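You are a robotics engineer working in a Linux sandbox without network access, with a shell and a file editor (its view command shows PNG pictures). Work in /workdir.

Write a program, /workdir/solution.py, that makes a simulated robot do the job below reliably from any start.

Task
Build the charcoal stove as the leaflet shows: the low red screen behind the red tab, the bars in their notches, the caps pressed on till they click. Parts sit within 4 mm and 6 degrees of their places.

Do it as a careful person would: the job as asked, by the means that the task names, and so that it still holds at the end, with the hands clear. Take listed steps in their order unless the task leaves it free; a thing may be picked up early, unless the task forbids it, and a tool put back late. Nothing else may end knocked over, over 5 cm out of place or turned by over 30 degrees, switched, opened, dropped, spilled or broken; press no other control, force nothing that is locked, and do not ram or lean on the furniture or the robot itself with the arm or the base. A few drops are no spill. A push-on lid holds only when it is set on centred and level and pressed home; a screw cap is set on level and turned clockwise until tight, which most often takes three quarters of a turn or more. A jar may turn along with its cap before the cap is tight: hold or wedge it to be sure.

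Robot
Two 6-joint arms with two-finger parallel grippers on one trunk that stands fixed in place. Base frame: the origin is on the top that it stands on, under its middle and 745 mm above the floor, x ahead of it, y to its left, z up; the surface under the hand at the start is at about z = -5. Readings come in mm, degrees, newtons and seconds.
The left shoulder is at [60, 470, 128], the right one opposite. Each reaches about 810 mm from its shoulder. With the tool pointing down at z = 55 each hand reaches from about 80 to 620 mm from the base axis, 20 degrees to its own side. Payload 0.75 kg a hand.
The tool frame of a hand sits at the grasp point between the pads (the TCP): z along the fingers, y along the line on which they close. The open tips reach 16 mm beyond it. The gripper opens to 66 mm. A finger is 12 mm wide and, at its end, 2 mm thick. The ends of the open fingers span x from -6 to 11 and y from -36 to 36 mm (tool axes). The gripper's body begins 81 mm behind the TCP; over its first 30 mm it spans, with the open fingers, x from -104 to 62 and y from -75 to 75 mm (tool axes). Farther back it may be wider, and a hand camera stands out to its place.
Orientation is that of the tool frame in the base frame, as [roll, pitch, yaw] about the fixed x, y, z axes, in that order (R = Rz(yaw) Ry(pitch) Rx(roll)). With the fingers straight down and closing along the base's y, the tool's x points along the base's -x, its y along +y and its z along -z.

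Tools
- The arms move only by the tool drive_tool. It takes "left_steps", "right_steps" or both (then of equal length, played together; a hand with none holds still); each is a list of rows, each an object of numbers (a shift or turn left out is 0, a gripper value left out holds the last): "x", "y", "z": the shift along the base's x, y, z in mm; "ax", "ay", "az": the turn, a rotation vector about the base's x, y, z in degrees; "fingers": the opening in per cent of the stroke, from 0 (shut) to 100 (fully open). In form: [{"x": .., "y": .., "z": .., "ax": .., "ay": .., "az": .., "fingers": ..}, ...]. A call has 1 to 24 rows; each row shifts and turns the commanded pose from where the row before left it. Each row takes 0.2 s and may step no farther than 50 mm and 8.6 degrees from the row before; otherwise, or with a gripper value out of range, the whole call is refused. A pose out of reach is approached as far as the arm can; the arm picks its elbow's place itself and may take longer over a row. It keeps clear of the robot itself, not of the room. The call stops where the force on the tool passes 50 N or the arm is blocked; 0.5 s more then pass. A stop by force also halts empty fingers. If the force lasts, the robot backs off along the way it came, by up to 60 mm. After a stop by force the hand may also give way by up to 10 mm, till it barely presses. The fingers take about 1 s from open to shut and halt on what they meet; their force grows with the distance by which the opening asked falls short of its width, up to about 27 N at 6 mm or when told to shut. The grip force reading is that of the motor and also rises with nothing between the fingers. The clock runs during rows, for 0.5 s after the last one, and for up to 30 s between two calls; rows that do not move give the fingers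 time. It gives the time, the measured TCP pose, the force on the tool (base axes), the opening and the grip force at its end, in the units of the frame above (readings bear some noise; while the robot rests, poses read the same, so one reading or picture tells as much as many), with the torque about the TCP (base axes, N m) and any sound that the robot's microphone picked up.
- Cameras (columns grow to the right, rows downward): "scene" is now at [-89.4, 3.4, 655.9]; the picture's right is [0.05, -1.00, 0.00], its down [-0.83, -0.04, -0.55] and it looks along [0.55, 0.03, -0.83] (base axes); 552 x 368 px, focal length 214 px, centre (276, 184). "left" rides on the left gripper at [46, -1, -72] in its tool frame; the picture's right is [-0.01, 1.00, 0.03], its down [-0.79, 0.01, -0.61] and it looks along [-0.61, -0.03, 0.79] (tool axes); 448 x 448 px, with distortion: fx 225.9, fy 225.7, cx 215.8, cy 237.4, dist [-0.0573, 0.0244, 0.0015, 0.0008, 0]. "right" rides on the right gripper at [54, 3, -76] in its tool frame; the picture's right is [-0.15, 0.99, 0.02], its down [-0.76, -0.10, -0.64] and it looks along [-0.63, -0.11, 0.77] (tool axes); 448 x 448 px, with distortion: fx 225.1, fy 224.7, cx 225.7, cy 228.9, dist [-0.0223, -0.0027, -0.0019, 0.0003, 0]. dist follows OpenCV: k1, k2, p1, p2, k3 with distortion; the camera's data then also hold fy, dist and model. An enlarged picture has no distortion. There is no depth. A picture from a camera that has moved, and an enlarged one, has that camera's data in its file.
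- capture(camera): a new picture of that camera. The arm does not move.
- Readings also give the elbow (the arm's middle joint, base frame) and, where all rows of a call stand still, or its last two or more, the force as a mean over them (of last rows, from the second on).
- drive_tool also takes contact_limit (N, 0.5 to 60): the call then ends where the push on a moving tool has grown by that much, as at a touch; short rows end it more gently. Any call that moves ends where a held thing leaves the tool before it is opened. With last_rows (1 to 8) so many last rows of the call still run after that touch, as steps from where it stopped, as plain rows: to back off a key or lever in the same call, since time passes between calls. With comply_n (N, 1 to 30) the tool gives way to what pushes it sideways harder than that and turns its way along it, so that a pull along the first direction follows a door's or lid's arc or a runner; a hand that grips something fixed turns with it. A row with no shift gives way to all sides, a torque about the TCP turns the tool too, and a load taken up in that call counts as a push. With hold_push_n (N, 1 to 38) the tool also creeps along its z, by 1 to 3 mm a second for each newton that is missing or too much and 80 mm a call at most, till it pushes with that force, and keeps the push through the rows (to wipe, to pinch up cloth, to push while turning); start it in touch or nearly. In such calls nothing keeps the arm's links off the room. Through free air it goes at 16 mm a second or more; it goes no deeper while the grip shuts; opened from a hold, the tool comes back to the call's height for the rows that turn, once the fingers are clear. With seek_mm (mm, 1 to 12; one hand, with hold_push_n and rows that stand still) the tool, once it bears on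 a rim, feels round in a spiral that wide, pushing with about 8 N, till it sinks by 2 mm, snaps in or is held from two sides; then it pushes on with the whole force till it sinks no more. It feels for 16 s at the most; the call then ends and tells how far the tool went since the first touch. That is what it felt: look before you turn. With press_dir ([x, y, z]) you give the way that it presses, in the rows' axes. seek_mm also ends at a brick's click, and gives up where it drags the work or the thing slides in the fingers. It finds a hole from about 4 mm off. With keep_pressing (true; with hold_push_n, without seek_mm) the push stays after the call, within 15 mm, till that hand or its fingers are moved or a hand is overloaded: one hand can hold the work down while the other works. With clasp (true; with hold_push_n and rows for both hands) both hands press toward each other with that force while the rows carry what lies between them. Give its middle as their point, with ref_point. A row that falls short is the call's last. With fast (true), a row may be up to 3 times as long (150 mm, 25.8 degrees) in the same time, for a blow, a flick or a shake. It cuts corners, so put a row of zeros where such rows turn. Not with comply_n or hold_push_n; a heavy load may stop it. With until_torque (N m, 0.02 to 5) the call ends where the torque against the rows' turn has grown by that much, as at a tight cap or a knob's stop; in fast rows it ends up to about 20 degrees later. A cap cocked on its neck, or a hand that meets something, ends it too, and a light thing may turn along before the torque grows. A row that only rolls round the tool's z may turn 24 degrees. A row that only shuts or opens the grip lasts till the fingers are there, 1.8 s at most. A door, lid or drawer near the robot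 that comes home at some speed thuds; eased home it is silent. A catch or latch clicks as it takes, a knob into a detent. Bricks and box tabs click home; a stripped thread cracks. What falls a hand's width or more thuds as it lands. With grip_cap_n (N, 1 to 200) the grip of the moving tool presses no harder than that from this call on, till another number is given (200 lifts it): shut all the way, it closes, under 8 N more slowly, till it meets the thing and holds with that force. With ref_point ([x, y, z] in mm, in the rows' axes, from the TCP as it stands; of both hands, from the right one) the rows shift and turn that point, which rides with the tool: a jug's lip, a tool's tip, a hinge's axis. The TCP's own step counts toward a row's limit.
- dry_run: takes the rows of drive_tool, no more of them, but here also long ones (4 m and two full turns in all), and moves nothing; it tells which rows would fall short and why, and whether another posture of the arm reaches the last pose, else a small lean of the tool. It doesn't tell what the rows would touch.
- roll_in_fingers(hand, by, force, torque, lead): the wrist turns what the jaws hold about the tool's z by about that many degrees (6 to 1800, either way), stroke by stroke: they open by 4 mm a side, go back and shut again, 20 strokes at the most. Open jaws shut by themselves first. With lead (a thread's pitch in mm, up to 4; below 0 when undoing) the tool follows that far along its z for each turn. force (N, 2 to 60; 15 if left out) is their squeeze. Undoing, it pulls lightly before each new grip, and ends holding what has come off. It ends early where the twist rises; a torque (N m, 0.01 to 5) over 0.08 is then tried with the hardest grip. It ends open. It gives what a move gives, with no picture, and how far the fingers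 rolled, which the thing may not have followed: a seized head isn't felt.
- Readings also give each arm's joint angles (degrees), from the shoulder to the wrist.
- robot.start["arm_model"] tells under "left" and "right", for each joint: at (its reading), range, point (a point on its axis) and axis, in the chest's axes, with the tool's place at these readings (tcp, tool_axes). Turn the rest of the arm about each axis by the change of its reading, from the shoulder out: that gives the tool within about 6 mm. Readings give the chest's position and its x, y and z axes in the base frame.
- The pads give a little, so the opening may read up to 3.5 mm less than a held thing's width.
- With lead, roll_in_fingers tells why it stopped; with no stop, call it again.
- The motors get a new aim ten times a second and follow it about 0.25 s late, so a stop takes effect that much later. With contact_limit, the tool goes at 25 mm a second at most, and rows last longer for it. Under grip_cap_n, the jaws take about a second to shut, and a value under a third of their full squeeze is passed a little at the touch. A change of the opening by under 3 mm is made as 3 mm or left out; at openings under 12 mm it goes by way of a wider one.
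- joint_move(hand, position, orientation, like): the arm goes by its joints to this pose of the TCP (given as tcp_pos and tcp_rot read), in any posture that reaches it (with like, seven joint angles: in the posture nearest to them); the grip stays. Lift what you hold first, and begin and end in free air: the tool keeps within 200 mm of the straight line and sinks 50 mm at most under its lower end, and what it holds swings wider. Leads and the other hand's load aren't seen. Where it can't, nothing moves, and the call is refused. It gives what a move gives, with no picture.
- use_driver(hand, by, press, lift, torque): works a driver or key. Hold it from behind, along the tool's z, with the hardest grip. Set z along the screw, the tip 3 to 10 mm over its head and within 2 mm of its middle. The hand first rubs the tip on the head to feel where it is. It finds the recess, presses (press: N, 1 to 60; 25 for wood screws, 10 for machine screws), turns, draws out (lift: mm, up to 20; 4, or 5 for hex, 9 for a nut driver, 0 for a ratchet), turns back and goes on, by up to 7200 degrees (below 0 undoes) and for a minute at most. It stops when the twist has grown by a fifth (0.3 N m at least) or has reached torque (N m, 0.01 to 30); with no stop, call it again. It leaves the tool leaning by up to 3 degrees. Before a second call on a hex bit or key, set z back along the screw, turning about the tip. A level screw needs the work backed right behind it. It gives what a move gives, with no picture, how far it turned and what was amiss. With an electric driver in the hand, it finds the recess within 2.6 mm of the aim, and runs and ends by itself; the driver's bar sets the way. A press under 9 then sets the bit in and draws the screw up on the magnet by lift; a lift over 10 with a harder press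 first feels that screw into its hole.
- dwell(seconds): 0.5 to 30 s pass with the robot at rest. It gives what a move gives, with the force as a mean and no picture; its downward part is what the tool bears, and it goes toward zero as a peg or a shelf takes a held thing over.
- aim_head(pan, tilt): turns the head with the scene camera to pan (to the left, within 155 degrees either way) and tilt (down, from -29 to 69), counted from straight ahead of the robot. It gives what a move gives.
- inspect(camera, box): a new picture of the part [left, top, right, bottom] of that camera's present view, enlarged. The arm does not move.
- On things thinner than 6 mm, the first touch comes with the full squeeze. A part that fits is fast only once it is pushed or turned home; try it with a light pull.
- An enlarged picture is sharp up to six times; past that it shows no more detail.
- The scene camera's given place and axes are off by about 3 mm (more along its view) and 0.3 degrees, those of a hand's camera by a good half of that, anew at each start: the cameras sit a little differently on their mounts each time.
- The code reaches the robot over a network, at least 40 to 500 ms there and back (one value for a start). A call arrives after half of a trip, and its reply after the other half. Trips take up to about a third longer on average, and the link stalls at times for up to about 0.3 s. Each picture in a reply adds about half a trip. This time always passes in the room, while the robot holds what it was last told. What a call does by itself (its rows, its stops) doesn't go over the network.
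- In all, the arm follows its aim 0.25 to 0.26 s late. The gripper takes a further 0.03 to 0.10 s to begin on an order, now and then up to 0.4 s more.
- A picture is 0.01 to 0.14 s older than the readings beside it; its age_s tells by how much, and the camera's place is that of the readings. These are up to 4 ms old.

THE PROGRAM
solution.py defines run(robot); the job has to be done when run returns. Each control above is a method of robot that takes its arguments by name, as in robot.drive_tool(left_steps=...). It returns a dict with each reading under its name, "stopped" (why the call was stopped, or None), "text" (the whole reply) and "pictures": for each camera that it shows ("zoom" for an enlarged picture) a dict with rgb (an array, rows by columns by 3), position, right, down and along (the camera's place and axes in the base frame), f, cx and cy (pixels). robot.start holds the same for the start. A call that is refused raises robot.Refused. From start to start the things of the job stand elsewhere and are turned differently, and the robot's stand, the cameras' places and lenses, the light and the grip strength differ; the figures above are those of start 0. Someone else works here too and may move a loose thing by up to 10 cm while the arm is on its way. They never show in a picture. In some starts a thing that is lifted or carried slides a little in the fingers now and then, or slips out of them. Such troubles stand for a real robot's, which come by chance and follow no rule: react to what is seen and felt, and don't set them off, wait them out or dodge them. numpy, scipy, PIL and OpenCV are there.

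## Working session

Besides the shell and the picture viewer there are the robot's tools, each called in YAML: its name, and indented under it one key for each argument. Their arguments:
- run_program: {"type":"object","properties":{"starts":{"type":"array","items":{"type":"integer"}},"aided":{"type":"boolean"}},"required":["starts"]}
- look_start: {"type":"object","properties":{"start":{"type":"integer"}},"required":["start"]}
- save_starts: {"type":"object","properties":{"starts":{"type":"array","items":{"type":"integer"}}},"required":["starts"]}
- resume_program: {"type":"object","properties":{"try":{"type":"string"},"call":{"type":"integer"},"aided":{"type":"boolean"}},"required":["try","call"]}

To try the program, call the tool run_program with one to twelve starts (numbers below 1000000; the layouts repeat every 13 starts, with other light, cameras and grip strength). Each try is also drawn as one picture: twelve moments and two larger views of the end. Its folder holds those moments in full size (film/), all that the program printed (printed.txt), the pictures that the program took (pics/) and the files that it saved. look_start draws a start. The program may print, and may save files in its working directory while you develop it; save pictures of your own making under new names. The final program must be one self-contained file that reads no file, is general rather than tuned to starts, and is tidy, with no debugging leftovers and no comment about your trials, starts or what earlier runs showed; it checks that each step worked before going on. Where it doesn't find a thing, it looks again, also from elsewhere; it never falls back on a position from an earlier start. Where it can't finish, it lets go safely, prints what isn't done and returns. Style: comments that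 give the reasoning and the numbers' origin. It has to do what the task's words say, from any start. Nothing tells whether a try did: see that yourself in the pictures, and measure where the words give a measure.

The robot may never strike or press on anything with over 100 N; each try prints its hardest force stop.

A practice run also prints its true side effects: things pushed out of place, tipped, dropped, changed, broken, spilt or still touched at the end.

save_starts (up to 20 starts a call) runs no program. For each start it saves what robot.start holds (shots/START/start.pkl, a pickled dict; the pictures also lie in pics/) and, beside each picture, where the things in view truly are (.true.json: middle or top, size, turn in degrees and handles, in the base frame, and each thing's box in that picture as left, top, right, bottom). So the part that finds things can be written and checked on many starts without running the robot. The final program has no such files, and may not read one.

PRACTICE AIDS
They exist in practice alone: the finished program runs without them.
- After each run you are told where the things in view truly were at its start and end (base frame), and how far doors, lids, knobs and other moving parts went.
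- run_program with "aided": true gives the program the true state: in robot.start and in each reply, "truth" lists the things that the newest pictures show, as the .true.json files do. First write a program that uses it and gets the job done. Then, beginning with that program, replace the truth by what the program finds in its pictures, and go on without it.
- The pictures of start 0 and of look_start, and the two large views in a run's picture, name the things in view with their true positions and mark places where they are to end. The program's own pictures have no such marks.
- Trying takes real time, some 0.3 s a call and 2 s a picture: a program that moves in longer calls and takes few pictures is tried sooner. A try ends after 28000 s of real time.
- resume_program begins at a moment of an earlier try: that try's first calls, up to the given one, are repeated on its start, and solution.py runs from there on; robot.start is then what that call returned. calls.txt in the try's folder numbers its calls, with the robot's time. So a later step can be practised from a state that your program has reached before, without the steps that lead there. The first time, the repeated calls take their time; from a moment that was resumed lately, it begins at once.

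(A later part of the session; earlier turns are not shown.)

run_program:
  starts: [130,131,132,133,134,135,136,137,138,139,140,141]
  aided: true

```text
start 130: the program ran to its end; ended at 1389 s after 805 calls; force stops 0; side effects: none; picture: runs/034_start130/film.png
truly, at the start (base frame, mm): coal grate middle [310.0, 311.0, 15.0], turned 82.0 degrees; coal grate middle [321.0, 451.0, 15.0], turned 56.0 degrees; low screen middle [478.0, 376.0, 34.0], turned 86.0 degrees; notched screen middle [516.0, 374.0, 57.0], turned -94.0 degrees; notched screen middle [600.0, 367.0, 57.0], turned -94.0 degrees; tall screen middle [558.0, 370.0, 57.0], turned -94.0 degrees; grooved post middle [388.0, -165.0, 72.0], turned 81.0 degrees; grooved post middle [377.0, -229.0, 72.0], turned 81.0 degrees; grooved post middle [367.0, -293.0, 72.0], turned 81.0 degrees; grooved post middle [357.0, -357.0, 72.0], turned -6.0 degrees; pot bar middle [127.0, -221.0, 20.0], turned 81.0 degrees; pot bar middle [170.0, -224.0, 20.0], turned 76.0 degrees; pot bar middle [225.0, -231.0, 20.0], turned 80.0 degrees; post cap middle [313.0, -172.0, 14.0], turned -133.0 degrees; post cap middle [295.0, -235.0, 14.0], turned -114.0 degrees; post cap middle [297.0, -282.0, 14.0], turned 138.0 degrees
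truly, at the end (base frame, mm): coal grate middle [349.0, 40.0, 34.0], turned 88.0 degrees; coal grate middle [353.0, 127.0, 34.0], turned 88.0 degrees; low screen middle [247.0, 87.0, 63.0], turned 88.0 degrees; notched screen middle [347.0, -21.0, 87.0], turned -2.0 degrees; notched screen middle [356.0, 188.0, 87.0], turned 178.0 degrees; tall screen middle [456.0, 81.0, 87.0], turned -92.0 degrees; grooved post middle [452.0, -24.0, 81.0], turned 178.0 degrees; grooved post middle [243.0, -17.0, 81.0], turned 88.0 degrees; grooved post middle [251.0, 192.0, 81.0], turned 87.0 degrees; grooved post middle [460.0, 185.0, 81.0], turned 178.0 degrees; pot bar middle [403.0, 81.0, 132.0], turned -92.0 degrees; pot bar middle [352.0, 86.0, 132.0], turned -92.0 degrees; pot bar middle [299.0, 86.0, 132.0], turned -92.0 degrees; post cap middle [460.0, 185.0, 147.0], turned 147.0 degrees; post cap middle [251.0, 192.0, 147.0], turned 144.0 degrees; post cap middle [452.0, -24.0, 147.0], turned 46.0 degrees
The stove is built.

start 131: the program ran to its end; ended at 1697 s after 846 calls; force stops 0; side effects: none; picture: runs/034_start131/film.png
truly, at the start (base frame, mm): coal grate middle [151.0, 332.0, 13.0], turned 96.0 degrees; coal grate middle [280.0, 465.0, 13.0], turned -96.0 degrees; low screen middle [433.0, 465.0, 31.0], turned 73.0 degrees; notched screen middle [547.0, 431.0, 54.0], turned -107.0 degrees; notched screen middle [508.0, 442.0, 54.0], turned -107.0 degrees; tall screen middle [469.0, 454.0, 54.0], turned -107.0 degrees; grooved post middle [377.0, -118.0, 69.0], turned 86.0 degrees; grooved post middle [373.0, -181.0, 69.0], turned 85.0 degrees; grooved post middle [369.0, -244.0, 69.0], turned 86.0 degrees; grooved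 post middle [365.0, -307.0, 69.0], turned 86.0 degrees; pot bar middle [130.0, -197.0, 18.0], turned 86.0 degrees; pot bar middle [176.0, -200.0, 18.0], turned 96.0 degrees; pot bar middle [235.0, -197.0, 18.0], turned 90.0 degrees; post cap middle [268.0, -139.0, 12.0], turned 48.0 degrees; post cap middle [299.0, -194.0, 12.0], turned 38.0 degrees; post cap middle [277.0, -243.0, 12.0], turned 47.0 degrees
truly, at the end (base frame, mm): coal grate middle [353.0, 141.0, 31.0], turned 93.0 degrees; coal grate middle [358.0, 56.0, 31.0], turned -87.0 degrees; low screen middle [253.0, 94.0, 60.0], turned -87.0 degrees; notched screen middle [349.0, 200.0, 83.0], turned -177.0 degrees; notched screen middle [360.0, -3.0, 83.0], turned 3.0 degrees; tall screen middle [457.0, 104.0, 83.0], turned -87.0 degrees; grooved post middle [451.0, 206.0, 77.0], turned 93.0 degrees; grooved post middle [259.0, -7.0, 77.0], turned 93.0 degrees; grooved post middle [462.0, 3.0, 77.0], turned 3.0 degrees; grooved post middle [248.0, 195.0, 77.0], turned -177.0 degrees; pot bar middle [405.0, 101.0, 127.0], turned 93.0 degrees; pot bar middle [354.0, 98.0, 127.0], turned 93.0 degrees; pot bar middle [304.0, 97.0, 127.0], turned -87.0 degrees; post cap middle [451.0, 206.0, 141.0], turned -128.0 degrees; post cap middle [462.0, 3.0, 141.0], turned 132.0 degrees; post cap middle [248.0, 195.0, 141.0], turned -159.0 degrees
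The stove is built.

start 132: the program ran to its end; ended at 1335 s after 779 calls; force stops 0; side effects: none; picture: runs/034_start132/film.png
truly, at the start (base frame, mm): coal grate middle [275.0, 460.0, 15.0], turned 91.0 degrees; coal grate middle [221.0, 632.0, 15.0], turned -77.0 degrees; low screen middle [427.0, 553.0, 34.0], turned 112.0 degrees; notched screen middle [464.0, 567.0, 58.0], turned -68.0 degrees; notched screen middle [503.0, 583.0, 58.0], turned -68.0 degrees; tall screen middle [542.0, 599.0, 58.0], turned -68.0 degrees; grooved post middle [505.0, 47.0, 73.0], turned 178.0 degrees; grooved post middle [505.0, -19.0, 73.0], turned -84.0 degrees; grooved post middle [505.0, -84.0, 73.0], turned 90.0 degrees; grooved post middle [506.0, -150.0, 73.0], turned 90.0 degrees; pot bar middle [253.0, -36.0, 20.0], turned 90.0 degrees; pot bar middle [296.0, -42.0, 20.0], turned 99.0 degrees; pot bar middle [364.0, -27.0, 20.0], turned 96.0 degrees; post cap middle [435.0, 34.0, 14.0], turned -47.0 degrees; post cap middle [440.0, -31.0, 14.0], turned 167.0 degrees; post cap middle [409.0, -87.0, 14.0], turned 130.0 degrees
truly, at the end (base frame, mm): coal grate middle [364.0, 291.0, 34.0], turned 91.0 degrees; coal grate middle [366.0, 203.0, 34.0], turned -89.0 degrees; low screen middle [260.0, 246.0, 64.0], turned 91.0 degrees; notched screen middle [363.0, 352.0, 88.0], turned -179.0 degrees; notched screen middle [365.0, 141.0, 88.0], turned 1.0 degrees; tall screen middle [471.0, 249.0, 88.0], turned -89.0 degrees; grooved post middle [472.0, 143.0, 82.0], turned 91.0 degrees; grooved post middle [260.0, 140.0, 82.0], turned 1.0 degrees; grooved post middle [258.0, 351.0, 82.0], turned -179.0 degrees; grooved post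 middle [469.0, 355.0, 82.0], turned -179.0 degrees; pot bar middle [417.0, 246.0, 134.0], turned 90.0 degrees; pot bar middle [364.0, 247.0, 134.0], turned 91.0 degrees; pot bar middle [311.0, 246.0, 134.0], turned 91.0 degrees; post cap middle [469.0, 355.0, 149.0], turned -75.0 degrees; post cap middle [260.0, 140.0, 149.0], turned 159.0 degrees; post cap middle [258.0, 351.0, 149.0], turned -159.0 degrees
The stove is built.

start 133: the program ran to its end; ended at 1508 s after 895 calls; force stops 0; side effects: none; picture: runs/034_start133/film.png
truly, at the start (base frame, mm): coal grate middle [278.0, 310.0, 14.0], turned 100.0 degrees; coal grate middle [253.0, 511.0, 14.0], turned -13.0 degrees; low screen middle [447.0, 458.0, 32.0], turned 90.0 degrees; notched screen middle [567.0, 457.0, 55.0], turned -90.0 degrees; notched screen middle [485.0, 458.0, 55.0], turned -90.0 degrees; tall screen middle [526.0, 457.0, 55.0], turned -90.0 degrees; grooved post middle [482.0, -81.0, 70.0], turned -173.0 degrees; grooved post middle [488.0, -144.0, 70.0], turned -85.0 degrees; grooved post middle [494.0, -207.0, 70.0], turned 0.0 degrees; grooved post middle [500.0, -270.0, 70.0], turned 96.0 degrees; pot bar middle [248.0, -173.0, 19.0], turned 102.0 degrees; pot bar middle [299.0, -205.0, 19.0], turned 103.0 degrees; pot bar middle [346.0, -180.0, 19.0], turned 92.0 degrees; post cap middle [413.0, -76.0, 13.0], turned -43.0 degrees; post cap middle [414.0, -143.0, 13.0], turned -141.0 degrees; post cap middle [417.0, -230.0, 13.0], turned -54.0 degrees
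truly, at the end (base frame, mm): coal grate middle [353.0, 153.0, 32.0], turned 92.0 degrees; coal grate middle [356.0, 68.0, 32.0], turned -88.0 degrees; low screen middle [252.0, 108.0, 61.0], turned 92.0 degrees; notched screen middle [352.0, 214.0, 84.0], turned -178.0 degrees; notched screen middle [357.0, 9.0, 84.0], turned 2.0 degrees; tall screen middle [457.0, 115.0, 84.0], turned -88.0 degrees; grooved post middle [255.0, 6.0, 78.0], turned -88.0 degrees; grooved post middle [249.0, 211.0, 78.0], turned 2.0 degrees; grooved post middle [460.0, 12.0, 78.0], turned -88.0 degrees; grooved post middle [454.0, 217.0, 78.0], turned -178.0 degrees; pot bar middle [303.0, 110.0, 129.0], turned 92.0 degrees; pot bar middle [406.0, 113.0, 129.0], turned 92.0 degrees; pot bar middle [355.0, 111.0, 129.0], turned 92.0 degrees; post cap middle [460.0, 12.0, 143.0], turned -72.0 degrees; post cap middle [255.0, 6.0, 143.0], turned -131.0 degrees; post cap middle [454.0, 217.0, 143.0], turned 41.0 degrees
Setback: stopped in row 4 (right hand): the held thing left the tool; the commanded pose is now the measured one
The stove is built.

start 134: the program ran to its end; ended at 1421 s after 911 calls; force stops 0; side effects: none; picture: runs/034_start134/film.png
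truly, at the start (base frame, mm): coal grate middle [360.0, 498.0, 20.0], turned -177.0 degrees; coal grate middle [231.0, 622.0, 20.0], turned 100.0 degrees; low screen middle [474.0, 578.0, 39.0], turned 71.0 degrees; notched screen middle [511.0, 565.0, 63.0], turned -109.0 degrees; notched screen middle [592.0, 538.0, 63.0], turned -109.0 degrees; tall screen middle [552.0, 552.0, 63.0], turned -109.0 degrees; grooved post middle [461.0, 28.0, 78.0], turned 86.0 degrees; grooved post middle [457.0, -38.0, 78.0], turned -179.0 degrees; grooved post middle [453.0, -104.0, 78.0], turned 86.0 degrees; grooved post middle [449.0, -170.0, 78.0], turned 86.0 degrees; pot bar middle [201.0, -55.0, 25.0], turned 86.0 degrees; pot bar middle [251.0, -44.0, 25.0], turned -91.0 degrees; pot bar middle [289.0, -75.0, 25.0], turned 89.0 degrees; post cap middle [387.0, 9.0, 19.0], turned 31.0 degrees; post cap middle [352.0, -43.0, 19.0], turned -141.0 degrees; post cap middle [361.0, -118.0, 19.0], turned 79.0 degrees
truly, at the end (base frame, mm): coal grate middle [368.0, 196.0, 39.0], turned 89.0 degrees; coal grate middle [369.0, 286.0, 39.0], turned 89.0 degrees; low screen middle [261.0, 241.0, 69.0], turned -91.0 degrees; notched screen middle [365.0, 133.0, 93.0], turned -1.0 degrees; notched screen middle [370.0, 348.0, 93.0], turned -1.0 degrees; tall screen middle [475.0, 240.0, 93.0], turned 89.0 degrees; grooved post middle [476.0, 346.0, 87.0], turned 89.0 degrees; grooved post middle [259.0, 135.0, 87.0], turned -91.0 degrees; grooved post middle [263.0, 349.0, 87.0], turned 179.0 degrees; grooved post middle [473.0, 132.0, 87.0], turned 180.0 degrees; pot bar middle [421.0, 239.0, 139.0], turned 89.0 degrees; pot bar middle [368.0, 238.0, 139.0], turned -91.0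 degrees; pot bar middle [315.0, 240.0, 139.0], turned 89.0 degrees; post cap middle [476.0, 346.0, 154.0], turned 50.0 degrees; post cap middle [473.0, 132.0, 154.0], turned -112.0 degrees; post cap middle [263.0, 349.0, 154.0], turned -143.0 degrees
Trying again: the cap is not seen in the hand
Trying again: the cap does not go in
Setback: the cap had to be put back
The stove is built.

start 135: the program ran to its end; ended at 1526 s after 873 calls; force stops 0; side effects: none; picture: runs/034_start135/film.png
truly, at the start (base frame, mm): coal grate middle [67.0, 190.0, 18.0], turned -96.0 degrees; coal grate middle [179.0, 331.0, 18.0], turned 90.0 degrees; low screen middle [457.0, 431.0, 36.0], turned 89.0 degrees; notched screen middle [494.0, 430.0, 58.0], turned -91.0 degrees; notched screen middle [534.0, 429.0, 58.0], turned -91.0 degrees; tall screen middle [574.0, 428.0, 58.0], turned -91.0 degrees; grooved post middle [511.0, -82.0, 73.0], turned 102.0 degrees; grooved post middle [524.0, -142.0, 73.0], turned 102.0 degrees; grooved post middle [536.0, -203.0, 73.0], turned 102.0 degrees; grooved post middle [549.0, -264.0, 73.0], turned 102.0 degrees; pot bar middle [300.0, -196.0, 23.0], turned 106.0 degrees; pot bar middle [340.0, -196.0, 23.0], turned 101.0 degrees; pot bar middle [390.0, -208.0, 23.0], turned 97.0 degrees; post cap middle [434.0, -103.0, 17.0], turned 70.0 degrees; post cap middle [425.0, -140.0, 17.0], turned 102.0 degrees; post cap middle [442.0, -229.0, 17.0], turned 63.0 degrees
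truly, at the end (base frame, mm): coal grate middle [376.0, 55.0, 36.0], turned -85.0 degrees; coal grate middle [368.0, 138.0, 36.0], turned 95.0 degrees; low screen middle [272.0, 88.0, 64.0], turned 95.0 degrees; notched screen middle [380.0, -3.0, 86.0], turned -175.0 degrees; notched screen middle [362.0, 197.0, 86.0], turned -175.0 degrees; tall screen middle [471.0, 106.0, 86.0], turned -85.0 degrees; grooved post middle [280.0, -12.0, 81.0], turned -175.0 degrees; grooved post middle [480.0, 6.0, 81.0], turned 95.0 degrees; grooved post middle [263.0, 187.0, 81.0], turned 95.0 degrees; grooved post middle [462.0, 205.0, 81.0], turned 95.0 degrees; pot bar middle [421.0, 101.0, 130.0], turned 95.0 degrees; pot bar middle [371.0, 96.0, 130.0], turned 95.0 degrees; pot bar middle [321.0, 92.0, 130.0], turned 95.0 degrees; post cap middle [480.0, 6.0, 144.0], turned 34.0 degrees; post cap middle [280.0, -12.0, 144.0], turned 137.0 degrees; post cap middle [462.0, 205.0, 144.0], turned -112.0 degrees
Setback: the bar is not where it was
The stove is built.

start 136: the program ran to its end; ended at 1270 s after 807 calls; force stops 0; side effects: none; picture: runs/034_start136/film.png
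truly, at the start (base frame, mm): coal grate middle [320.0, 417.0, 12.0], turned -101.0 degrees; coal grate middle [333.0, 572.0, 12.0], turned 100.0 degrees; low screen middle [511.0, 494.0, 30.0], turned 79.0 degrees; notched screen middle [549.0, 487.0, 53.0], turned -101.0 degrees; notched screen middle [629.0, 471.0, 53.0], turned -101.0 degrees; tall screen middle [589.0, 479.0, 53.0], turned -101.0 degrees; grooved post middle [423.0, -47.0, 68.0], turned 82.0 degrees; grooved post middle [414.0, -110.0, 68.0], turned 82.0 degrees; grooved post middle [405.0, -173.0, 68.0], turned 82.0 degrees; grooved post middle [396.0, -236.0, 68.0], turned 82.0 degrees; pot bar middle [168.0, -106.0, 17.0], turned -98.0 degrees; pot bar middle [219.0, -93.0, 17.0], turned 79.0 degrees; pot bar middle [266.0, -104.0, 17.0], turned 84.0 degrees; post cap middle [348.0, -47.0, 10.0], turned -56.0 degrees; post cap middle [350.0, -96.0, 10.0], turned 152.0 degrees; post cap middle [333.0, -138.0, 10.0], turned 153.0 degrees
truly, at the end (base frame, mm): coal grate middle [384.0, 204.0, 30.0], turned -97.0 degrees; coal grate middle [372.0, 118.0, 30.0], turned 83.0 degrees; low screen middle [277.0, 174.0, 59.0], turned -97.0 degrees; notched screen middle [365.0, 61.0, 82.0], turned -7.0 degrees; notched screen middle [392.0, 263.0, 82.0], turned -7.0 degrees; tall screen middle [481.0, 149.0, 82.0], turned 83.0 degrees; grooved post middle [263.0, 73.0, 76.0], turned 83.0 degrees; grooved post middle [290.0, 276.0, 76.0], turned 173.0 degrees; grooved post middle [467.0, 47.0, 76.0], turned -7.0 degrees; grooved post middle [493.0, 251.0, 76.0], turned 173.0 degrees; pot bar middle [429.0, 155.0, 126.0], turned -98.0 degrees; pot bar middle [379.0, 161.0, 126.0], turned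 82.0 degrees; pot bar middle [328.0, 168.0, 126.0], turned 82.0 degrees; post cap middle [467.0, 47.0, 141.0], turned -113.0 degrees; post cap middle [493.0, 251.0, 141.0], turned 148.0 degrees; post cap middle [290.0, 276.0, 141.0], turned 159.0 degrees
The stove is built.

start 137: the program ran to its end; ended at 1443 s after 808 calls; force stops 0; side effects: none; picture: runs/034_start137/film.png
truly, at the start (base frame, mm): coal grate middle [13.0, 282.0, 10.0], turned -101.0 degrees; coal grate middle [229.0, 321.0, 10.0], turned -5.0 degrees; low screen middle [332.0, 487.0, 29.0], turned 72.0 degrees; notched screen middle [368.0, 475.0, 52.0], turned -108.0 degrees; notched screen middle [446.0, 449.0, 52.0], turned -108.0 degrees; tall screen middle [407.0, 462.0, 52.0], turned -108.0 degrees; grooved post middle [431.0, -114.0, 66.0], turned 5.0 degrees; grooved post middle [442.0, -176.0, 66.0], turned 100.0 degrees; grooved post middle [453.0, -239.0, 66.0], turned 105.0 degrees; grooved post middle [465.0, -301.0, 66.0], turned 100.0 degrees; pot bar middle [208.0, -251.0, 15.0], turned 100.0 degrees; pot bar middle [257.0, -254.0, 15.0], turned 100.0 degrees; pot bar middle [299.0, -235.0, 15.0], turned 100.0 degrees; post cap middle [363.0, -141.0, 9.0], turned 93.0 degrees; post cap middle [349.0, -196.0, 9.0], turned -152.0 degrees; post cap middle [353.0, -286.0, 9.0], turned -80.0 degrees
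truly, at the end (base frame, mm): coal grate middle [304.0, 48.0, 29.0], turned 106.0 degrees; coal grate middle [282.0, 132.0, 29.0], turned 106.0 degrees; low screen middle [195.0, 64.0, 57.0], turned -75.0 degrees; notched screen middle [267.0, 189.0, 80.0], turned -165.0 degrees; notched screen middle [321.0, -8.0, 80.0], turned 15.0 degrees; tall screen middle [392.0, 118.0, 80.0], turned -75.0 degrees; grooved post middle [222.0, -35.0, 75.0], turned 105.0 degrees; grooved post middle [365.0, 217.0, 75.0], turned 15.0 degrees; grooved post middle [419.0, 19.0, 75.0], turned 105.0 degrees; grooved post middle [168.0, 162.0, 75.0], turned 16.0 degrees; pot bar middle [343.0, 104.0, 125.0], turned -75.0 degrees; pot bar middle [294.0, 91.0, 125.0], turned -74.0 degrees; pot bar middle [245.0, 77.0, 125.0], turned -74.0 degrees; post cap middle [365.0, 217.0, 139.0], turned -61.0 degrees; post cap middle [420.0, 19.0, 140.0], turned 122.0 degrees; post cap middle [168.0, 162.0, 139.0], turned 126.0 degrees
The stove is built.

start 138: the program ran to its end; ended at 1463 s after 871 calls; force stops 0; side effects: none; picture: runs/034_start138/film.png
truly, at the start (base frame, mm): coal grate middle [310.0, 285.0, 18.0], turned -86.0 degrees; coal grate middle [279.0, 465.0, 18.0], turned -21.0 degrees; low screen middle [463.0, 395.0, 37.0], turned 106.0 degrees; notched screen middle [500.0, 406.0, 60.0], turned -74.0 degrees; notched screen middle [579.0, 429.0, 60.0], turned -74.0 degrees; tall screen middle [540.0, 418.0, 60.0], turned -74.0 degrees; grooved post middle [442.0, -118.0, 75.0], turned 92.0 degrees; grooved post middle [444.0, -182.0, 75.0], turned 92.0 degrees; grooved post middle [446.0, -246.0, 75.0], turned 176.0 degrees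; grooved post middle [447.0, -310.0, 75.0], turned 96.0 degrees; pot bar middle [194.0, -244.0, 23.0], turned 96.0 degrees; pot bar middle [240.0, -230.0, 23.0], turned 97.0 degrees; pot bar middle [287.0, -234.0, 23.0], turned 97.0 degrees; post cap middle [380.0, -121.0, 17.0], turned 145.0 degrees; post cap middle [357.0, -160.0, 17.0], turned 103.0 degrees; post cap middle [358.0, -223.0, 17.0], turned 19.0 degrees
truly, at the end (base frame, mm): coal grate middle [362.0, 56.0, 37.0], turned -89.0 degrees; coal grate middle [360.0, 142.0, 37.0], turned -88.0 degrees; low screen middle [258.0, 97.0, 66.0], turned 92.0 degrees; notched screen middle [364.0, -4.0, 89.0], turned -179.0 degrees; notched screen middle [358.0, 203.0, 89.0], turned -178.0 degrees; tall screen middle [465.0, 103.0, 89.0], turned -88.0 degrees; grooved post middle [260.0, -7.0, 83.0], turned 92.0 degrees; grooved post middle [255.0, 200.0, 83.0], turned -179.0 degrees; grooved post middle [467.0, -2.0, 83.0], turned 92.0 degrees; grooved post middle [462.0, 206.0, 83.0], turned -178.0 degrees; pot bar middle [413.0, 100.0, 134.0], turned -88.0 degrees; pot bar middle [309.0, 98.0, 134.0], turned 92.0 degrees; pot bar middle [361.0, 99.0, 134.0], turned 92.0 degrees; post cap middle [260.0, -7.0, 149.0], turned -173.0 degrees; post cap middle [467.0, -2.0, 149.0], turned 14.0 degrees; post cap middle [255.0, 200.0, 149.0], turned -150.0 degrees
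Setback: the bar is not where it was
The stove is built.

start 139: the program ran to its end; ended at 1506 s after 889 calls; force stops 0; side effects: none; picture: runs/034_start139/film.png
truly, at the start (base frame, mm): coal grate middle [336.0, 225.0, 11.0], turned -99.0 degrees; coal grate middle [317.0, 418.0, 11.0], turned 5.0 degrees; low screen middle [468.0, 354.0, 29.0], turned 78.0 degrees; notched screen middle [506.0, 347.0, 52.0], turned -102.0 degrees; notched screen middle [586.0, 330.0, 52.0], turned -102.0 degrees; tall screen middle [546.0, 338.0, 52.0], turned -102.0 degrees; grooved post middle [462.0, -197.0, 67.0], turned 86.0 degrees; grooved post middle [458.0, -261.0, 67.0], turned 2.0 degrees; grooved post middle [455.0, -324.0, 67.0], turned 90.0 degrees; grooved post middle [451.0, -387.0, 67.0], turned 87.0 degrees; pot bar middle [224.0, -281.0, 16.0], turned 88.0 degrees; pot bar middle [275.0, -280.0, 16.0], turned 95.0 degrees; pot bar middle [311.0, -292.0, 16.0], turned 99.0 degrees; post cap middle [381.0, -198.0, 10.0], turned 176.0 degrees; post cap middle [394.0, -249.0, 10.0], turned -134.0 degrees; post cap middle [370.0, -313.0, 10.0], turned 174.0 degrees
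truly, at the end (base frame, mm): coal grate middle [371.0, 65.0, 29.0], turned -91.0 degrees; coal grate middle [369.0, -21.0, 29.0], turned 89.0 degrees; low screen middle [267.0, 24.0, 58.0], turned 90.0 degrees; notched screen middle [368.0, -79.0, 81.0], turned 180.0 degrees; notched screen middle [369.0, 125.0, 81.0], turned 0.0 degrees; tall screen middle [472.0, 22.0, 81.0], turned -90.0 degrees; grooved post middle [266.0, -79.0, 76.0], turned -1.0 degrees; grooved post middle [268.0, 126.0, 76.0], turned 89.0 degrees; grooved post middle [471.0, -81.0, 76.0], turned 89.0 degrees; grooved post middle [473.0, 124.0, 76.0], turned -91.0 degrees; pot bar middle [420.0, 22.0, 126.0], turned -90.0 degrees; pot bar middle [317.0, 24.0, 126.0], turned 90.0 degrees; pot bar middle [369.0, 23.0, 126.0], turned -90.0 degrees; post cap middle [471.0, -81.0, 140.0], turned -165.0 degrees; post cap middle [473.0, 124.0, 140.0], turned -73.0 degrees; post cap middle [268.0, 126.0, 140.0], turned 125.0 degrees
Setback: stopped in row 5 (right hand): the held thing left the tool; the commanded pose is now the measured one
Setback: the notched screen is not where it was
The stove is built.

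start 140: the program ran to its end; ended at 1606 s after 994 calls; force stops 0; side effects: none; picture: runs/034_start140/film.png
truly, at the start (base frame, mm): coal grate middle [252.0, 383.0, 18.0], turned -116.0 degrees; coal grate middle [268.0, 533.0, 18.0], turned 165.0 degrees; low screen middle [442.0, 507.0, 35.0], turned -101.0 degrees; notched screen middle [553.0, 495.0, 56.0], turned -101.0 degrees; notched screen middle [515.0, 502.0, 56.0], turned -101.0 degrees; tall screen middle [478.0, 509.0, 56.0], turned -101.0 degrees; grooved post middle [470.0, -46.0, 70.0], turned 93.0 degrees; grooved post middle [473.0, -105.0, 70.0], turned -87.0 degrees; grooved post middle [476.0, -164.0, 70.0], turned 93.0 degrees; grooved post middle [480.0, -223.0, 70.0], turned 93.0 degrees; pot bar middle [253.0, -156.0, 22.0], turned 93.0 degrees; pot bar middle [290.0, -145.0, 22.0], turned 93.0 degrees; pot bar middle [337.0, -156.0, 22.0], turned 100.0 degrees; post cap middle [426.0, -66.0, 17.0], turned -54.0 degrees; post cap middle [386.0, -116.0, 17.0], turned -148.0 degrees; post cap middle [395.0, -185.0, 17.0], turned 138.0 degrees
truly, at the end (base frame, mm): coal grate middle [371.0, 215.0, 35.0], turned -90.0 degrees; coal grate middle [373.0, 136.0, 35.0], turned 90.0 degrees; low screen middle [276.0, 176.0, 62.0], turned 90.0 degrees; notched screen middle [372.0, 79.0, 83.0], turned -180.0 degrees; notched screen middle [372.0, 271.0, 83.0], turned 0.0 degrees; tall screen middle [467.0, 176.0, 83.0], turned 90.0 degrees; grooved post middle [276.0, 80.0, 78.0], turned 179.0 degrees; grooved post middle [276.0, 271.0, 78.0], turned 0.0 degrees; grooved post middle [467.0, 80.0, 78.0], turned -90.0 degrees; grooved post middle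 [467.0, 271.0, 78.0], turned 180.0 degrees; pot bar middle [420.0, 177.0, 125.0], turned 90.0 degrees; pot bar middle [371.0, 175.0, 125.0], turned 90.0 degrees; pot bar middle [324.0, 176.0, 125.0], turned 90.0 degrees; post cap middle [276.0, 80.0, 138.0], turned -26.0 degrees; post cap middle [467.0, 271.0, 138.0], turned -58.0 degrees; post cap middle [467.0, 80.0, 138.0], turned -50.0 degrees
Setback: stopped in row 7 (left hand): the held thing left the tool; the commanded pose is now the measured one
Setback: the grate is not where it was
Setback: the cap does not sit right
The stove is built.

start 141: the program ran to its end; ended at 2228 s after 1140 calls; force stops 0; side effects: none; picture: runs/034_start141/film.png
truly, at the start (base frame, mm): coal grate middle [108.0, 200.0, 13.0], turned 1.0 degrees; coal grate middle [280.0, 338.0, 13.0], turned 111.0 degrees; low screen middle [472.0, 376.0, 32.0], turned 101.0 degrees; notched screen middle [510.0, 384.0, 55.0], turned -79.0 degrees; notched screen middle [550.0, 392.0, 55.0], turned -79.0 degrees; tall screen middle [591.0, 400.0, 55.0], turned -79.0 degrees; grooved post middle [448.0, -118.0, 70.0], turned 98.0 degrees; grooved post middle [456.0, -182.0, 70.0], turned 9.0 degrees; grooved post middle [465.0, -245.0, 70.0], turned -175.0 degrees; grooved post middle [474.0, -309.0, 70.0], turned 98.0 degrees; pot bar middle [231.0, -238.0, 19.0], turned 100.0 degrees; pot bar middle [260.0, -227.0, 19.0], turned 99.0 degrees; pot bar middle [318.0, -237.0, 19.0], turned 112.0 degrees; post cap middle [378.0, -119.0, 12.0], turned -128.0 degrees; post cap middle [360.0, -211.0, 12.0], turned 26.0 degrees; post cap middle [376.0, -255.0, 12.0], turned -51.0 degrees
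truly, at the end (base frame, mm): coal grate middle [340.0, 128.0, 32.0], turned 91.0 degrees; coal grate middle [341.0, 43.0, 32.0], turned 90.0 degrees; low screen middle [237.0, 85.0, 61.0], turned 91.0 degrees; notched screen middle [341.0, -18.0, 84.0], turned 0.0 degrees; notched screen middle [339.0, 190.0, 84.0], turned -180.0 degrees; tall screen middle [444.0, 86.0, 84.0], turned -90.0 degrees; grooved post middle [237.0, -18.0, 79.0], turned -180.0 degrees; grooved post middle [235.0, 189.0, 79.0], turned -89.0 degrees; grooved post middle [442.0, 190.0, 79.0], turned -89.0 degrees; grooved post middle [444.0, -17.0, 79.0], turned 91.0 degrees; pot bar middle [339.0, 87.0, 129.0], turned 91.0 degrees; pot bar middle [392.0, 86.0, 129.0], turned 91.0 degrees; pot bar middle [288.0, 85.0, 129.0], turned -90.0 degrees; post cap middle [378.0, -119.0, 12.0], turned -128.0 degrees; post cap middle [151.0, 3.0, 7.0], turned -48.0 degrees; post cap middle [376.0, -255.0, 12.0], turned -51.0 degrees
Trying again: the cap does not go in
Trying again: the cap does not go in
Setback: the left hand cannot reach that far
Setback: the fingers do not get round the cap
Setback: the fingers do not get round the cap
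Setback: the fingers do not get round the cap
Setback: the left hand cannot reach that far
Setback: the cap is not where it was
Setback: the cap is not where it was
Giving up: the fingers do not get round the cap
Not done: back left cap, back right cap, front left cap, front right cap
```

```bash
cd /workdir; grep -n "plan .*cap" runs/034_start141/log.txt | head -3; awk '/plan back left cap/{f=1} f' runs/034_start141/log.txt | grep -v "\] stock " | cut -c1-260 | head -120
```

```text
549:[576] plan back left cap -> way station right [360. -210. 3.] 2 [0 0 8] -12 5.06 16 0.3
569:[598] plan back left cap -> back left cap left [151. 0. -7.] 0 [0 0 8] -12 5.06 16 0.4
784:[784] plan back left cap -> way station left [222. 61. 30.] 60 [0 0 8] 120 2.5 16 15.91
[576] plan back left cap -> way station right [360. -210. 3.] 2 [0 0 8] -12 5.06 16 0.3
[577] mv r n=18 [60.8 -280.8 -111.3] err [-0.6 -0.3 0.] [0.2 -0.2 0.1] F [0. -1. 4.] w 26.2
[579] fit#198 cap right q=0.99 zz=5.2
[579] seen [0.8 0.1 0.6 0. 0. -0.] est-true [0.9 0.7 -1.] yaw -26.0 tilt 0.0/0
[581] mv r n=3 [4.3 1.4 -13.2] err [0.6 -0.3 -0.] [0.1 -0.2 0.2] F [1. 0. 4.] w 43.0
[582] mv r n=3 [2.6 3. -19.5] err [-0.5 0.4 0.7] [0.2 0.1 0.2] F [1. 2. 4.] w 43.0
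[583] grip 25.9 26.89 23.6 [-0.1 0.3 -0.2 -0.1 -0. -0.1]
[584] mv rT n=3 [0. -0. 18.] err [-0.8 -0.6 -2.4] [-0.3 0.4 -0.1] F [0. 0. -7.] w 25.9
[585] mv r n=20 [-209.9 210.7 -6.2] err [-0. -0.2 -0.2] [0.1 -0.1 0.] F [1. 2. 3.] w 25.9
[588] fit#199 base scene+left+right q=0.96 zz=1.2
[588] fit#200 cap scene+left+right q=0.97 zz=2.9
[588] inhand [-0.1 0.1 0.2 -0.1 0.1 0.] 0.97 misfit [0. 0.1 19.8 0. 0.1 19.9] est-true [1. 1.1 -0.8] yaw -26.0 tilt 0.3/0
[589] mv rT n=3 [0. -0.1 -11.8] err [-0.7 -0.1 -1.1] [-0. -0. -0.2] F [0. 1. 2.] w 25.9
[592] fit#201 base scene+left+right q=0.94 zz=0.3
[592] fit#202 cap scene+left+right q=0.97 zz=0.7
[592] inhand [-0. 0. 0.1 0. -0. 0.] 0.97 misfit [-0.6 -0.1 6.9 -0.6 -0.1 6.9] est-true [0.4 0.9 -0.6] yaw -26.1 tilt 0.1/0
[593] mv rT n=3 [0.6 0.1 -7.9] err [0.6 0.5 1.7] [0.1 -0.2 -0.] F [-1. 1. 8.] w 25.9
[595] mv r n=4 [-5.6 -4.8 34.3] err [0.1 0.4 -2.2] [-0.1 -0. 0.] F [1. 1. -6.] w 43.0
[598] fit#203 cap scene+left+right q=0.99 zz=1.1
[598] placed 0.99 [0.5 0.2 0.7 0.8 -0. 0.6] None est-true [0.7 0.1 -0.9] yaw -26.5 tilt 0.0/0
[598] plan back left cap -> back left cap left [151. 0. -7.] 0 [0 0 8] -12 5.06 16 0.4
[598] ROUTE 25 3 39
[601] mv r n=39 [131. -356.1 332.1] err [-0.4 -0.6 1.2] [0.3 0.1 -0.1] F [3. -3. 3.] w 43.0
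[602] ROUTE 25 3 31
[604] mv l n=31 [-117.6 -366.3 -327.9] err [2.7 2.7 0.6] [0.4 -0.2 0.2] F [-1. 10. 1.] w 66.0
[605] fit#204 cap left q=1.00 zz=1.7
[605] seen [-0.1 -0. 0.7 0.1 -0. 0.] est-true [0.6 0. -0.9] yaw -26.4 tilt 0.1/0
[607] mv l n=3 [-0.6 -0.4 -13.7] err [0.8 1.3 -0.7] [0.3 0.1 0.3] F [-0. -1. 4.] w 43.0
[608] mv l n=3 [2.4 1.4 -18.9] err [-0.6 0.2 0.1] [0.3 0.2 0.1] F [-0. -3. 4.] w 43.0
[609] grip 25.9 26.89 23.8 [0.4 -0.2 1.4 -0. 0.1 -0.2]
[610] mv lT n=2 [0. 0. 16.] err [0.4 1.5 -3.6] [0.3 -0.1 0.3] F [-1. -1. -7.] w 25.9
[610] ROUTE 25 3 40
[612] mv l n=40 [291.1 192.7 157.5] err [0.3 -1.5 -3.2] [-0.1 -0. -0.2] F [12. -8. 1.] w 25.9
[615] fit#205 base+post+tall screen+notched screen scene+left+right q=0.91 zz=10.4
[615] fit#206 cap scene+left+right q=0.94 zz=0.5
[615] inhand [0.1 0.1 -0.2 -0.1 -0.1 0.1] 0.94 misfit [0.3 -1.4 25.2 0.3 -1.5 25.1] est-true [0.7 0.9 -1.3] yaw -26.4 tilt 0.3/0
[616] mv l n=2 [-0.4 1.5 -8.9] err [0.1 -1.3 -1.] [-0.3 -0. -0.2] F [7. -5. 1.] w 25.9
[617] mv lT n=6 [-0.1 1.3 -16.3] err [3.8 -2.9 10.] [-1. -1.5 0.1] F [4. -4. 16.] w 26.0
[620] fit#207 base+post+tall screen+notched screen scene+left+right q=0.81 zz=34.8
[620] fit#208 cap scene+left+right q=0.97 zz=2.4
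[620] inhand [0.7 0. 0.2 0.4 -4. -0.] 0.97 misfit [0.7 -2.3 9.6 0.7 -2.3 9.1] est-true [0.5 0.4 -1.2] yaw -26.1 tilt 2.2/2
[621] mv l n=6 [-0.7 2.4 18.9] err [0.4 -0.8 -3.8] [0.1 0.3 0.] F [7. -6. -2.] w 25.9
[622] mv l n=2 [-0.4 0.8 -8.2] err [0.3 -1. 0.8] [-0.2 0.1 -0.1] F [10. -7. 1.] w 25.9
[623] mv lT n=7 [-0.3 1. -18.1] err [2.6 -2.3 7.6] [-1. -1. 0.1] F [2. -2. 13.] w 25.7
[626] fit#209 base+post+tall screen+notched screen scene+left+right q=0.90 zz=13.8
[626] fit#210 cap scene+left+right q=0.84 zz=19.4
[626] fit#211 cap scene+left+right q=0.88 zz=2.4 FAIL
[626] fit#212 cap scene+left+right q=0.88 zz=2.4 FAIL
[626] inhand [2.3 -0. 1.7 0.1 -17.4 -0.] 0.84 misfit [6.1 -3.6 13.6 4.8 -2.2 2.3] est-true [0.2 0.5 -1.6] yaw -25.7 tilt 17.5/18
[627] mv l n=19 [-7.4 4. 19.1] err [-0.4 0.7 -1.9] [-0.2 -0.1 -0.] F [10. -7. 1.] w 25.7
[628] mv l n=2 [-0.6 0.1 -10.] err [-0.5 0.3 -0.8] [-0.1 -0.1 0.1] F [0. -0. 5.] w 25.7
[629] mv lT n=6 [0.5 -0.3 -16.4] err [3.4 -1.6 10.1] [-1.3 -1.5 -0.] F [2. -1. 14.] w 25.7
[632] fit#213 base+post+tall screen+notched screen scene+left+right q=0.69 zz=20.9
[632] fit#214 cap scene+left+right q=0.84 zz=0.2
[632] fit#215 cap scene+left+right q=0.84 zz=0.2 FAIL
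[632] fit#216 cap scene+left+right q=0.84 zz=0.2 FAIL
[632] inhand [0. -0. 0.2 0.1 -0.6 -0.1] 0.84 misfit [-1.3 1.4 8.1 -1.3 1.3 10.2] est-true [0.5 1. -1.4] yaw -25.3 tilt 1.3/1
[633] mv l n=7 [1.6 -1.6 19.4] err [0.1 0.6 -1.4] [-0.1 0.2 -0.] F [-7. 7. -4.] w 25.7
[634] mv l n=2 [-1.1 -1.3 -10.6] err [0.3 0.1 -0.1] [-0.1 0.2 -0.1] F [1. -0. 4.] w 25.7
[635] mv lT n=6 [-0.3 -0.1 -17.2] err [2.5 -1.8 8.4] [-0.9 -1.1 -0.2] F [1. -1. 11.] w 25.0
[638] fit#217 base+post+tall screen+notched screen scene+left+right q=0.94 zz=6.6
[638] fit#218 cap scene+left+right q=0.80 zz=5.2
[638] fit#219 cap scene+left+right q=0.91 zz=1.1
[638] inhand [2.1 0. 1.2 -0. -12.4 0.] 0.91 misfit [3.7 -4. 12.6 3.1 -3.2 4.9] est-true [0.3 0.7 -1.8] yaw -17.3 tilt 12.9/12
[639] mv l n=15 [-4.2 4.3 18.4] err [-0.2 -0.2 -1.1] [0.1 0.1 -0.2] F [9. -8. -0.] w 25.0
[640] mv l n=2 [0.6 -0.9 -10.8] err [-0.7 -0. -0.6] [0.1 0. -0.] F [2. -0. 3.] w 25.0
[641] mv lT n=6 [0.7 0. -16.7] err [3.5 -1.5 10.5] [-0.9 -1.3 -0.3] F [-1. -1. 12.] w 25.0
[644] fit#220 base+post+tall screen+notched screen scene+left+right q=0.80 zz=9.5
[644] fit#221 cap scene+left+right q=0.78 zz=0.1
[644] fit#222 cap scene+left+right q=0.78 zz=0.1 FAIL
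[644] fit#223 cap scene+left+right q=0.78 zz=0.1 FAIL
[644] inhand [0. 0. 0.1 0. 0.2 0.] 0.78 misfit [1.9 -1.9 8.9 1.9 -2.1 10.6] est-true [0.9 0.8 -1.8] yaw -17.4 tilt 0.7/1
[645] mv l n=7 [-1.7 1.9 18.8] err [0. 0.2 -2.1] [-0.1 -0.1 -0.2] F [1. -1. -7.] w 25.0
[646] mv l n=2 [1.2 -0.2 -9.9] err [-0.1 -1.2 -0.6] [-0.1 -0.1 -0.3] F [0. -1. 3.] w 25.0
[647] mv lT n=6 [0.1 1.2 -16.7] err [2.9 -1.8 10.3] [-1. -1.5 -0.1] F [-0. -0. 11.] w 25.0
[650] fit#224 base+post+tall screen+notched screen scene+left+right q=0.76 zz=4.2
[650] fit#225 cap scene+left+right q=0.82 zz=0.1
[650] fit#226 cap scene+left+right q=0.81 zz=0.1 FAIL
[650] fit#227 cap scene+left+right q=0.81 zz=0.1 FAIL
[650] inhand [0.1 0. -0.1 -0. -0.3 0.] 0.82 misfit [4.9 -2.2 9.2 4.9 -2.3 9.9] est-true [0.2 0.8 -0.9] yaw -17.3 tilt 0.9/1
[651] mv l n=6 [-4.8 2.2 18.8] err [-0.3 0.3 -2.] [-0. 0.1 -0.1] F [1. -2. -8.] w 25.0
[652] mv l n=2 [0.6 0.8 -10.] err [0.4 0.1 -0.8] [-0.2 0.2 -0.2] F [1. -0. 4.] w 25.0
[653] mv lT n=6 [-0.4 -0.1 -16.4] err [1.9 -3. 10.5] [-1.1 -1.2 -0.2] F [1. 1. 12.] w 25.0
[656] fit#228 base+post+tall screen+notched screen scene+left+right q=0.79 zz=13.8
[656] fit#229 cap scene+left+right q=0.82 zz=0.2
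[656] fit#230 cap scene+left+right q=0.81 zz=0.2 FAIL
[656] fit#231 cap scene+left+right q=0.82 zz=0.2 FAIL
[656] inhand [0. -0. 0.1 0. 0.3 0.] 0.82 misfit [3.1 -0.8 8.7 3. -0.9 9.9] est-true [0.7 1.5 -1.1] yaw -17.4 tilt 0.8/1
[657] mv l n=6 [-3.1 0.5 19.2] err [-1.1 -0.4 -1.4] [-0.2 0.2 0.1] F [1. -0. -8.] w 25.0
[657] PRINT Trying again: the cap does not go in
[658] mv lT n=2 [0. -0.1 16.] err [-1.5 -0.7 -1.7] [-0.1 0.2 -0.2] F [1. -2. -7.] w 25.0
[659] mv l n=2 [2.7 1.1 -12.9] err [0.4 -0.4 -0.] [-0.1 -0.2 -0.] F [1. 0. 4.] w 25.0
[662] fit#232 base+post+tall screen+notched screen scene+left+right q=0.94 zz=15.2
[662] fit#233 cap scene+left+right q=0.85 zz=0.1
[662] fit#234 cap scene+left+right q=0.87 zz=0.1 FAIL
[662] fit#235 cap scene+left+right q=0.87 zz=0.1 FAIL
[662] inhand [-0. 0. 0. 0.1 -1. -0.] 0.85 misfit [2.8 -1.8 28.7 2.7 -1.8 27.1] est-true [0.3 1. -0.5] yaw -17.2 tilt 2.5/2
[663] mv l n=2 [-2.8 1.9 -11.8] err [-0.6 -1.2 -0.4] [-0.1 0.4 -0.1] F [9. -8. -1.] w 25.0
[664] mv lT n=6 [0.6 1.2 -16.9] err [1.7 -2.7 9.9] [-1.2 -1. -0.2] F [-0. -1. 11.] w 25.0
[667] fit#236 base+post+tall screen+notched screen scene+left+right q=0.90 zz=18.0
[667] fit#237 cap scene+left+right q=0.80 zz=0.3
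[667] fit#238 cap scene+left+right q=0.80 zz=0.2 FAIL
[667] fit#239 cap scene+left+right q=0.80 zz=0.2 FAIL
[667] inhand [0.2 0. -0.4 0. 0.1 0.] 0.8 misfit [-0.5 -2.2 8.8 -0.6 -2.4 10.7] est-true [-0.1 0.7 -1.7] yaw -17.4 tilt 1.5/2
[668] mv l n=7 [0.8 2.1 18.8] err [-1.1 -0. -0.9] [-0.3 0.1 -0.2] F [1. -2. -8.] w 25.0
[669] mv l n=2 [1. 0.1 -11.1] err [-0.8 -0.7 1.] [-0.3 -0. -0.1] F [1. 0. 4.] w 25.0
[670] mv lT n=7 [0.8 0.7 -18.3] err [2.1 -2.3 10.5] [-1.3 -1.2 -0.1] F [0. -0. 11.] w 25.0
[673] fit#240 base+post+tall screen+notched screen scene+left+right q=0.75 zz=2.8
[673] fit#241 cap scene+left+right q=0.81 zz=0.3
[673] fit#242 cap scene+left+right q=0.83 zz=0.2 FAIL
[673] fit#243 cap scene+left+right q=0.80 zz=0.3 FAIL
[673] inhand [0.1 -0. -0.1 0. -0.1 -0.] 0.81 misfit [1. -2.4 9.1 1. -2.4 10.4] est-true [0.8 0.6 -1.7] yaw -17.2 tilt 0.7/1
[674] mv l n=6 [-0.9 2.3 18.7] err [0.1 0.1 -1.4] [-0.1 0.2 -0.2] F [1. -2. -8.] w 25.0
[675] mv l n=2 [-1.1 0.7 -10.6] err [-0.4 -0.9 0.4] [-0.1 0.1 0.2] F [0. -0. 4.] w 25.0
[676] mv lT n=6 [0.5 0.9 -17.6] err [2.9 -1.8 10.3] [-1.2 -1.3 0.1] F [1. -0. 11.] w 25.0
[679] fit#244 base+post+tall screen+notched screen scene+left+right q=0.83 zz=6.1
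[679] fit#245 cap scene+left+right q=0.79 zz=0.3
[679] fit#246 cap scene+left+right q=0.79 zz=0.3 FAIL
[679] fit#247 cap scene+left+right q=0.78 zz=0.2 FAIL
[679] inhand [0. -0.1 0.1 0. -0.1 -0.1] 0.79 misfit [2.1 -0.6 8.9 2.1 -0.5 9.9] est-true [0.4 1. -1.1] yaw -17.1 tilt 0.8/1
```

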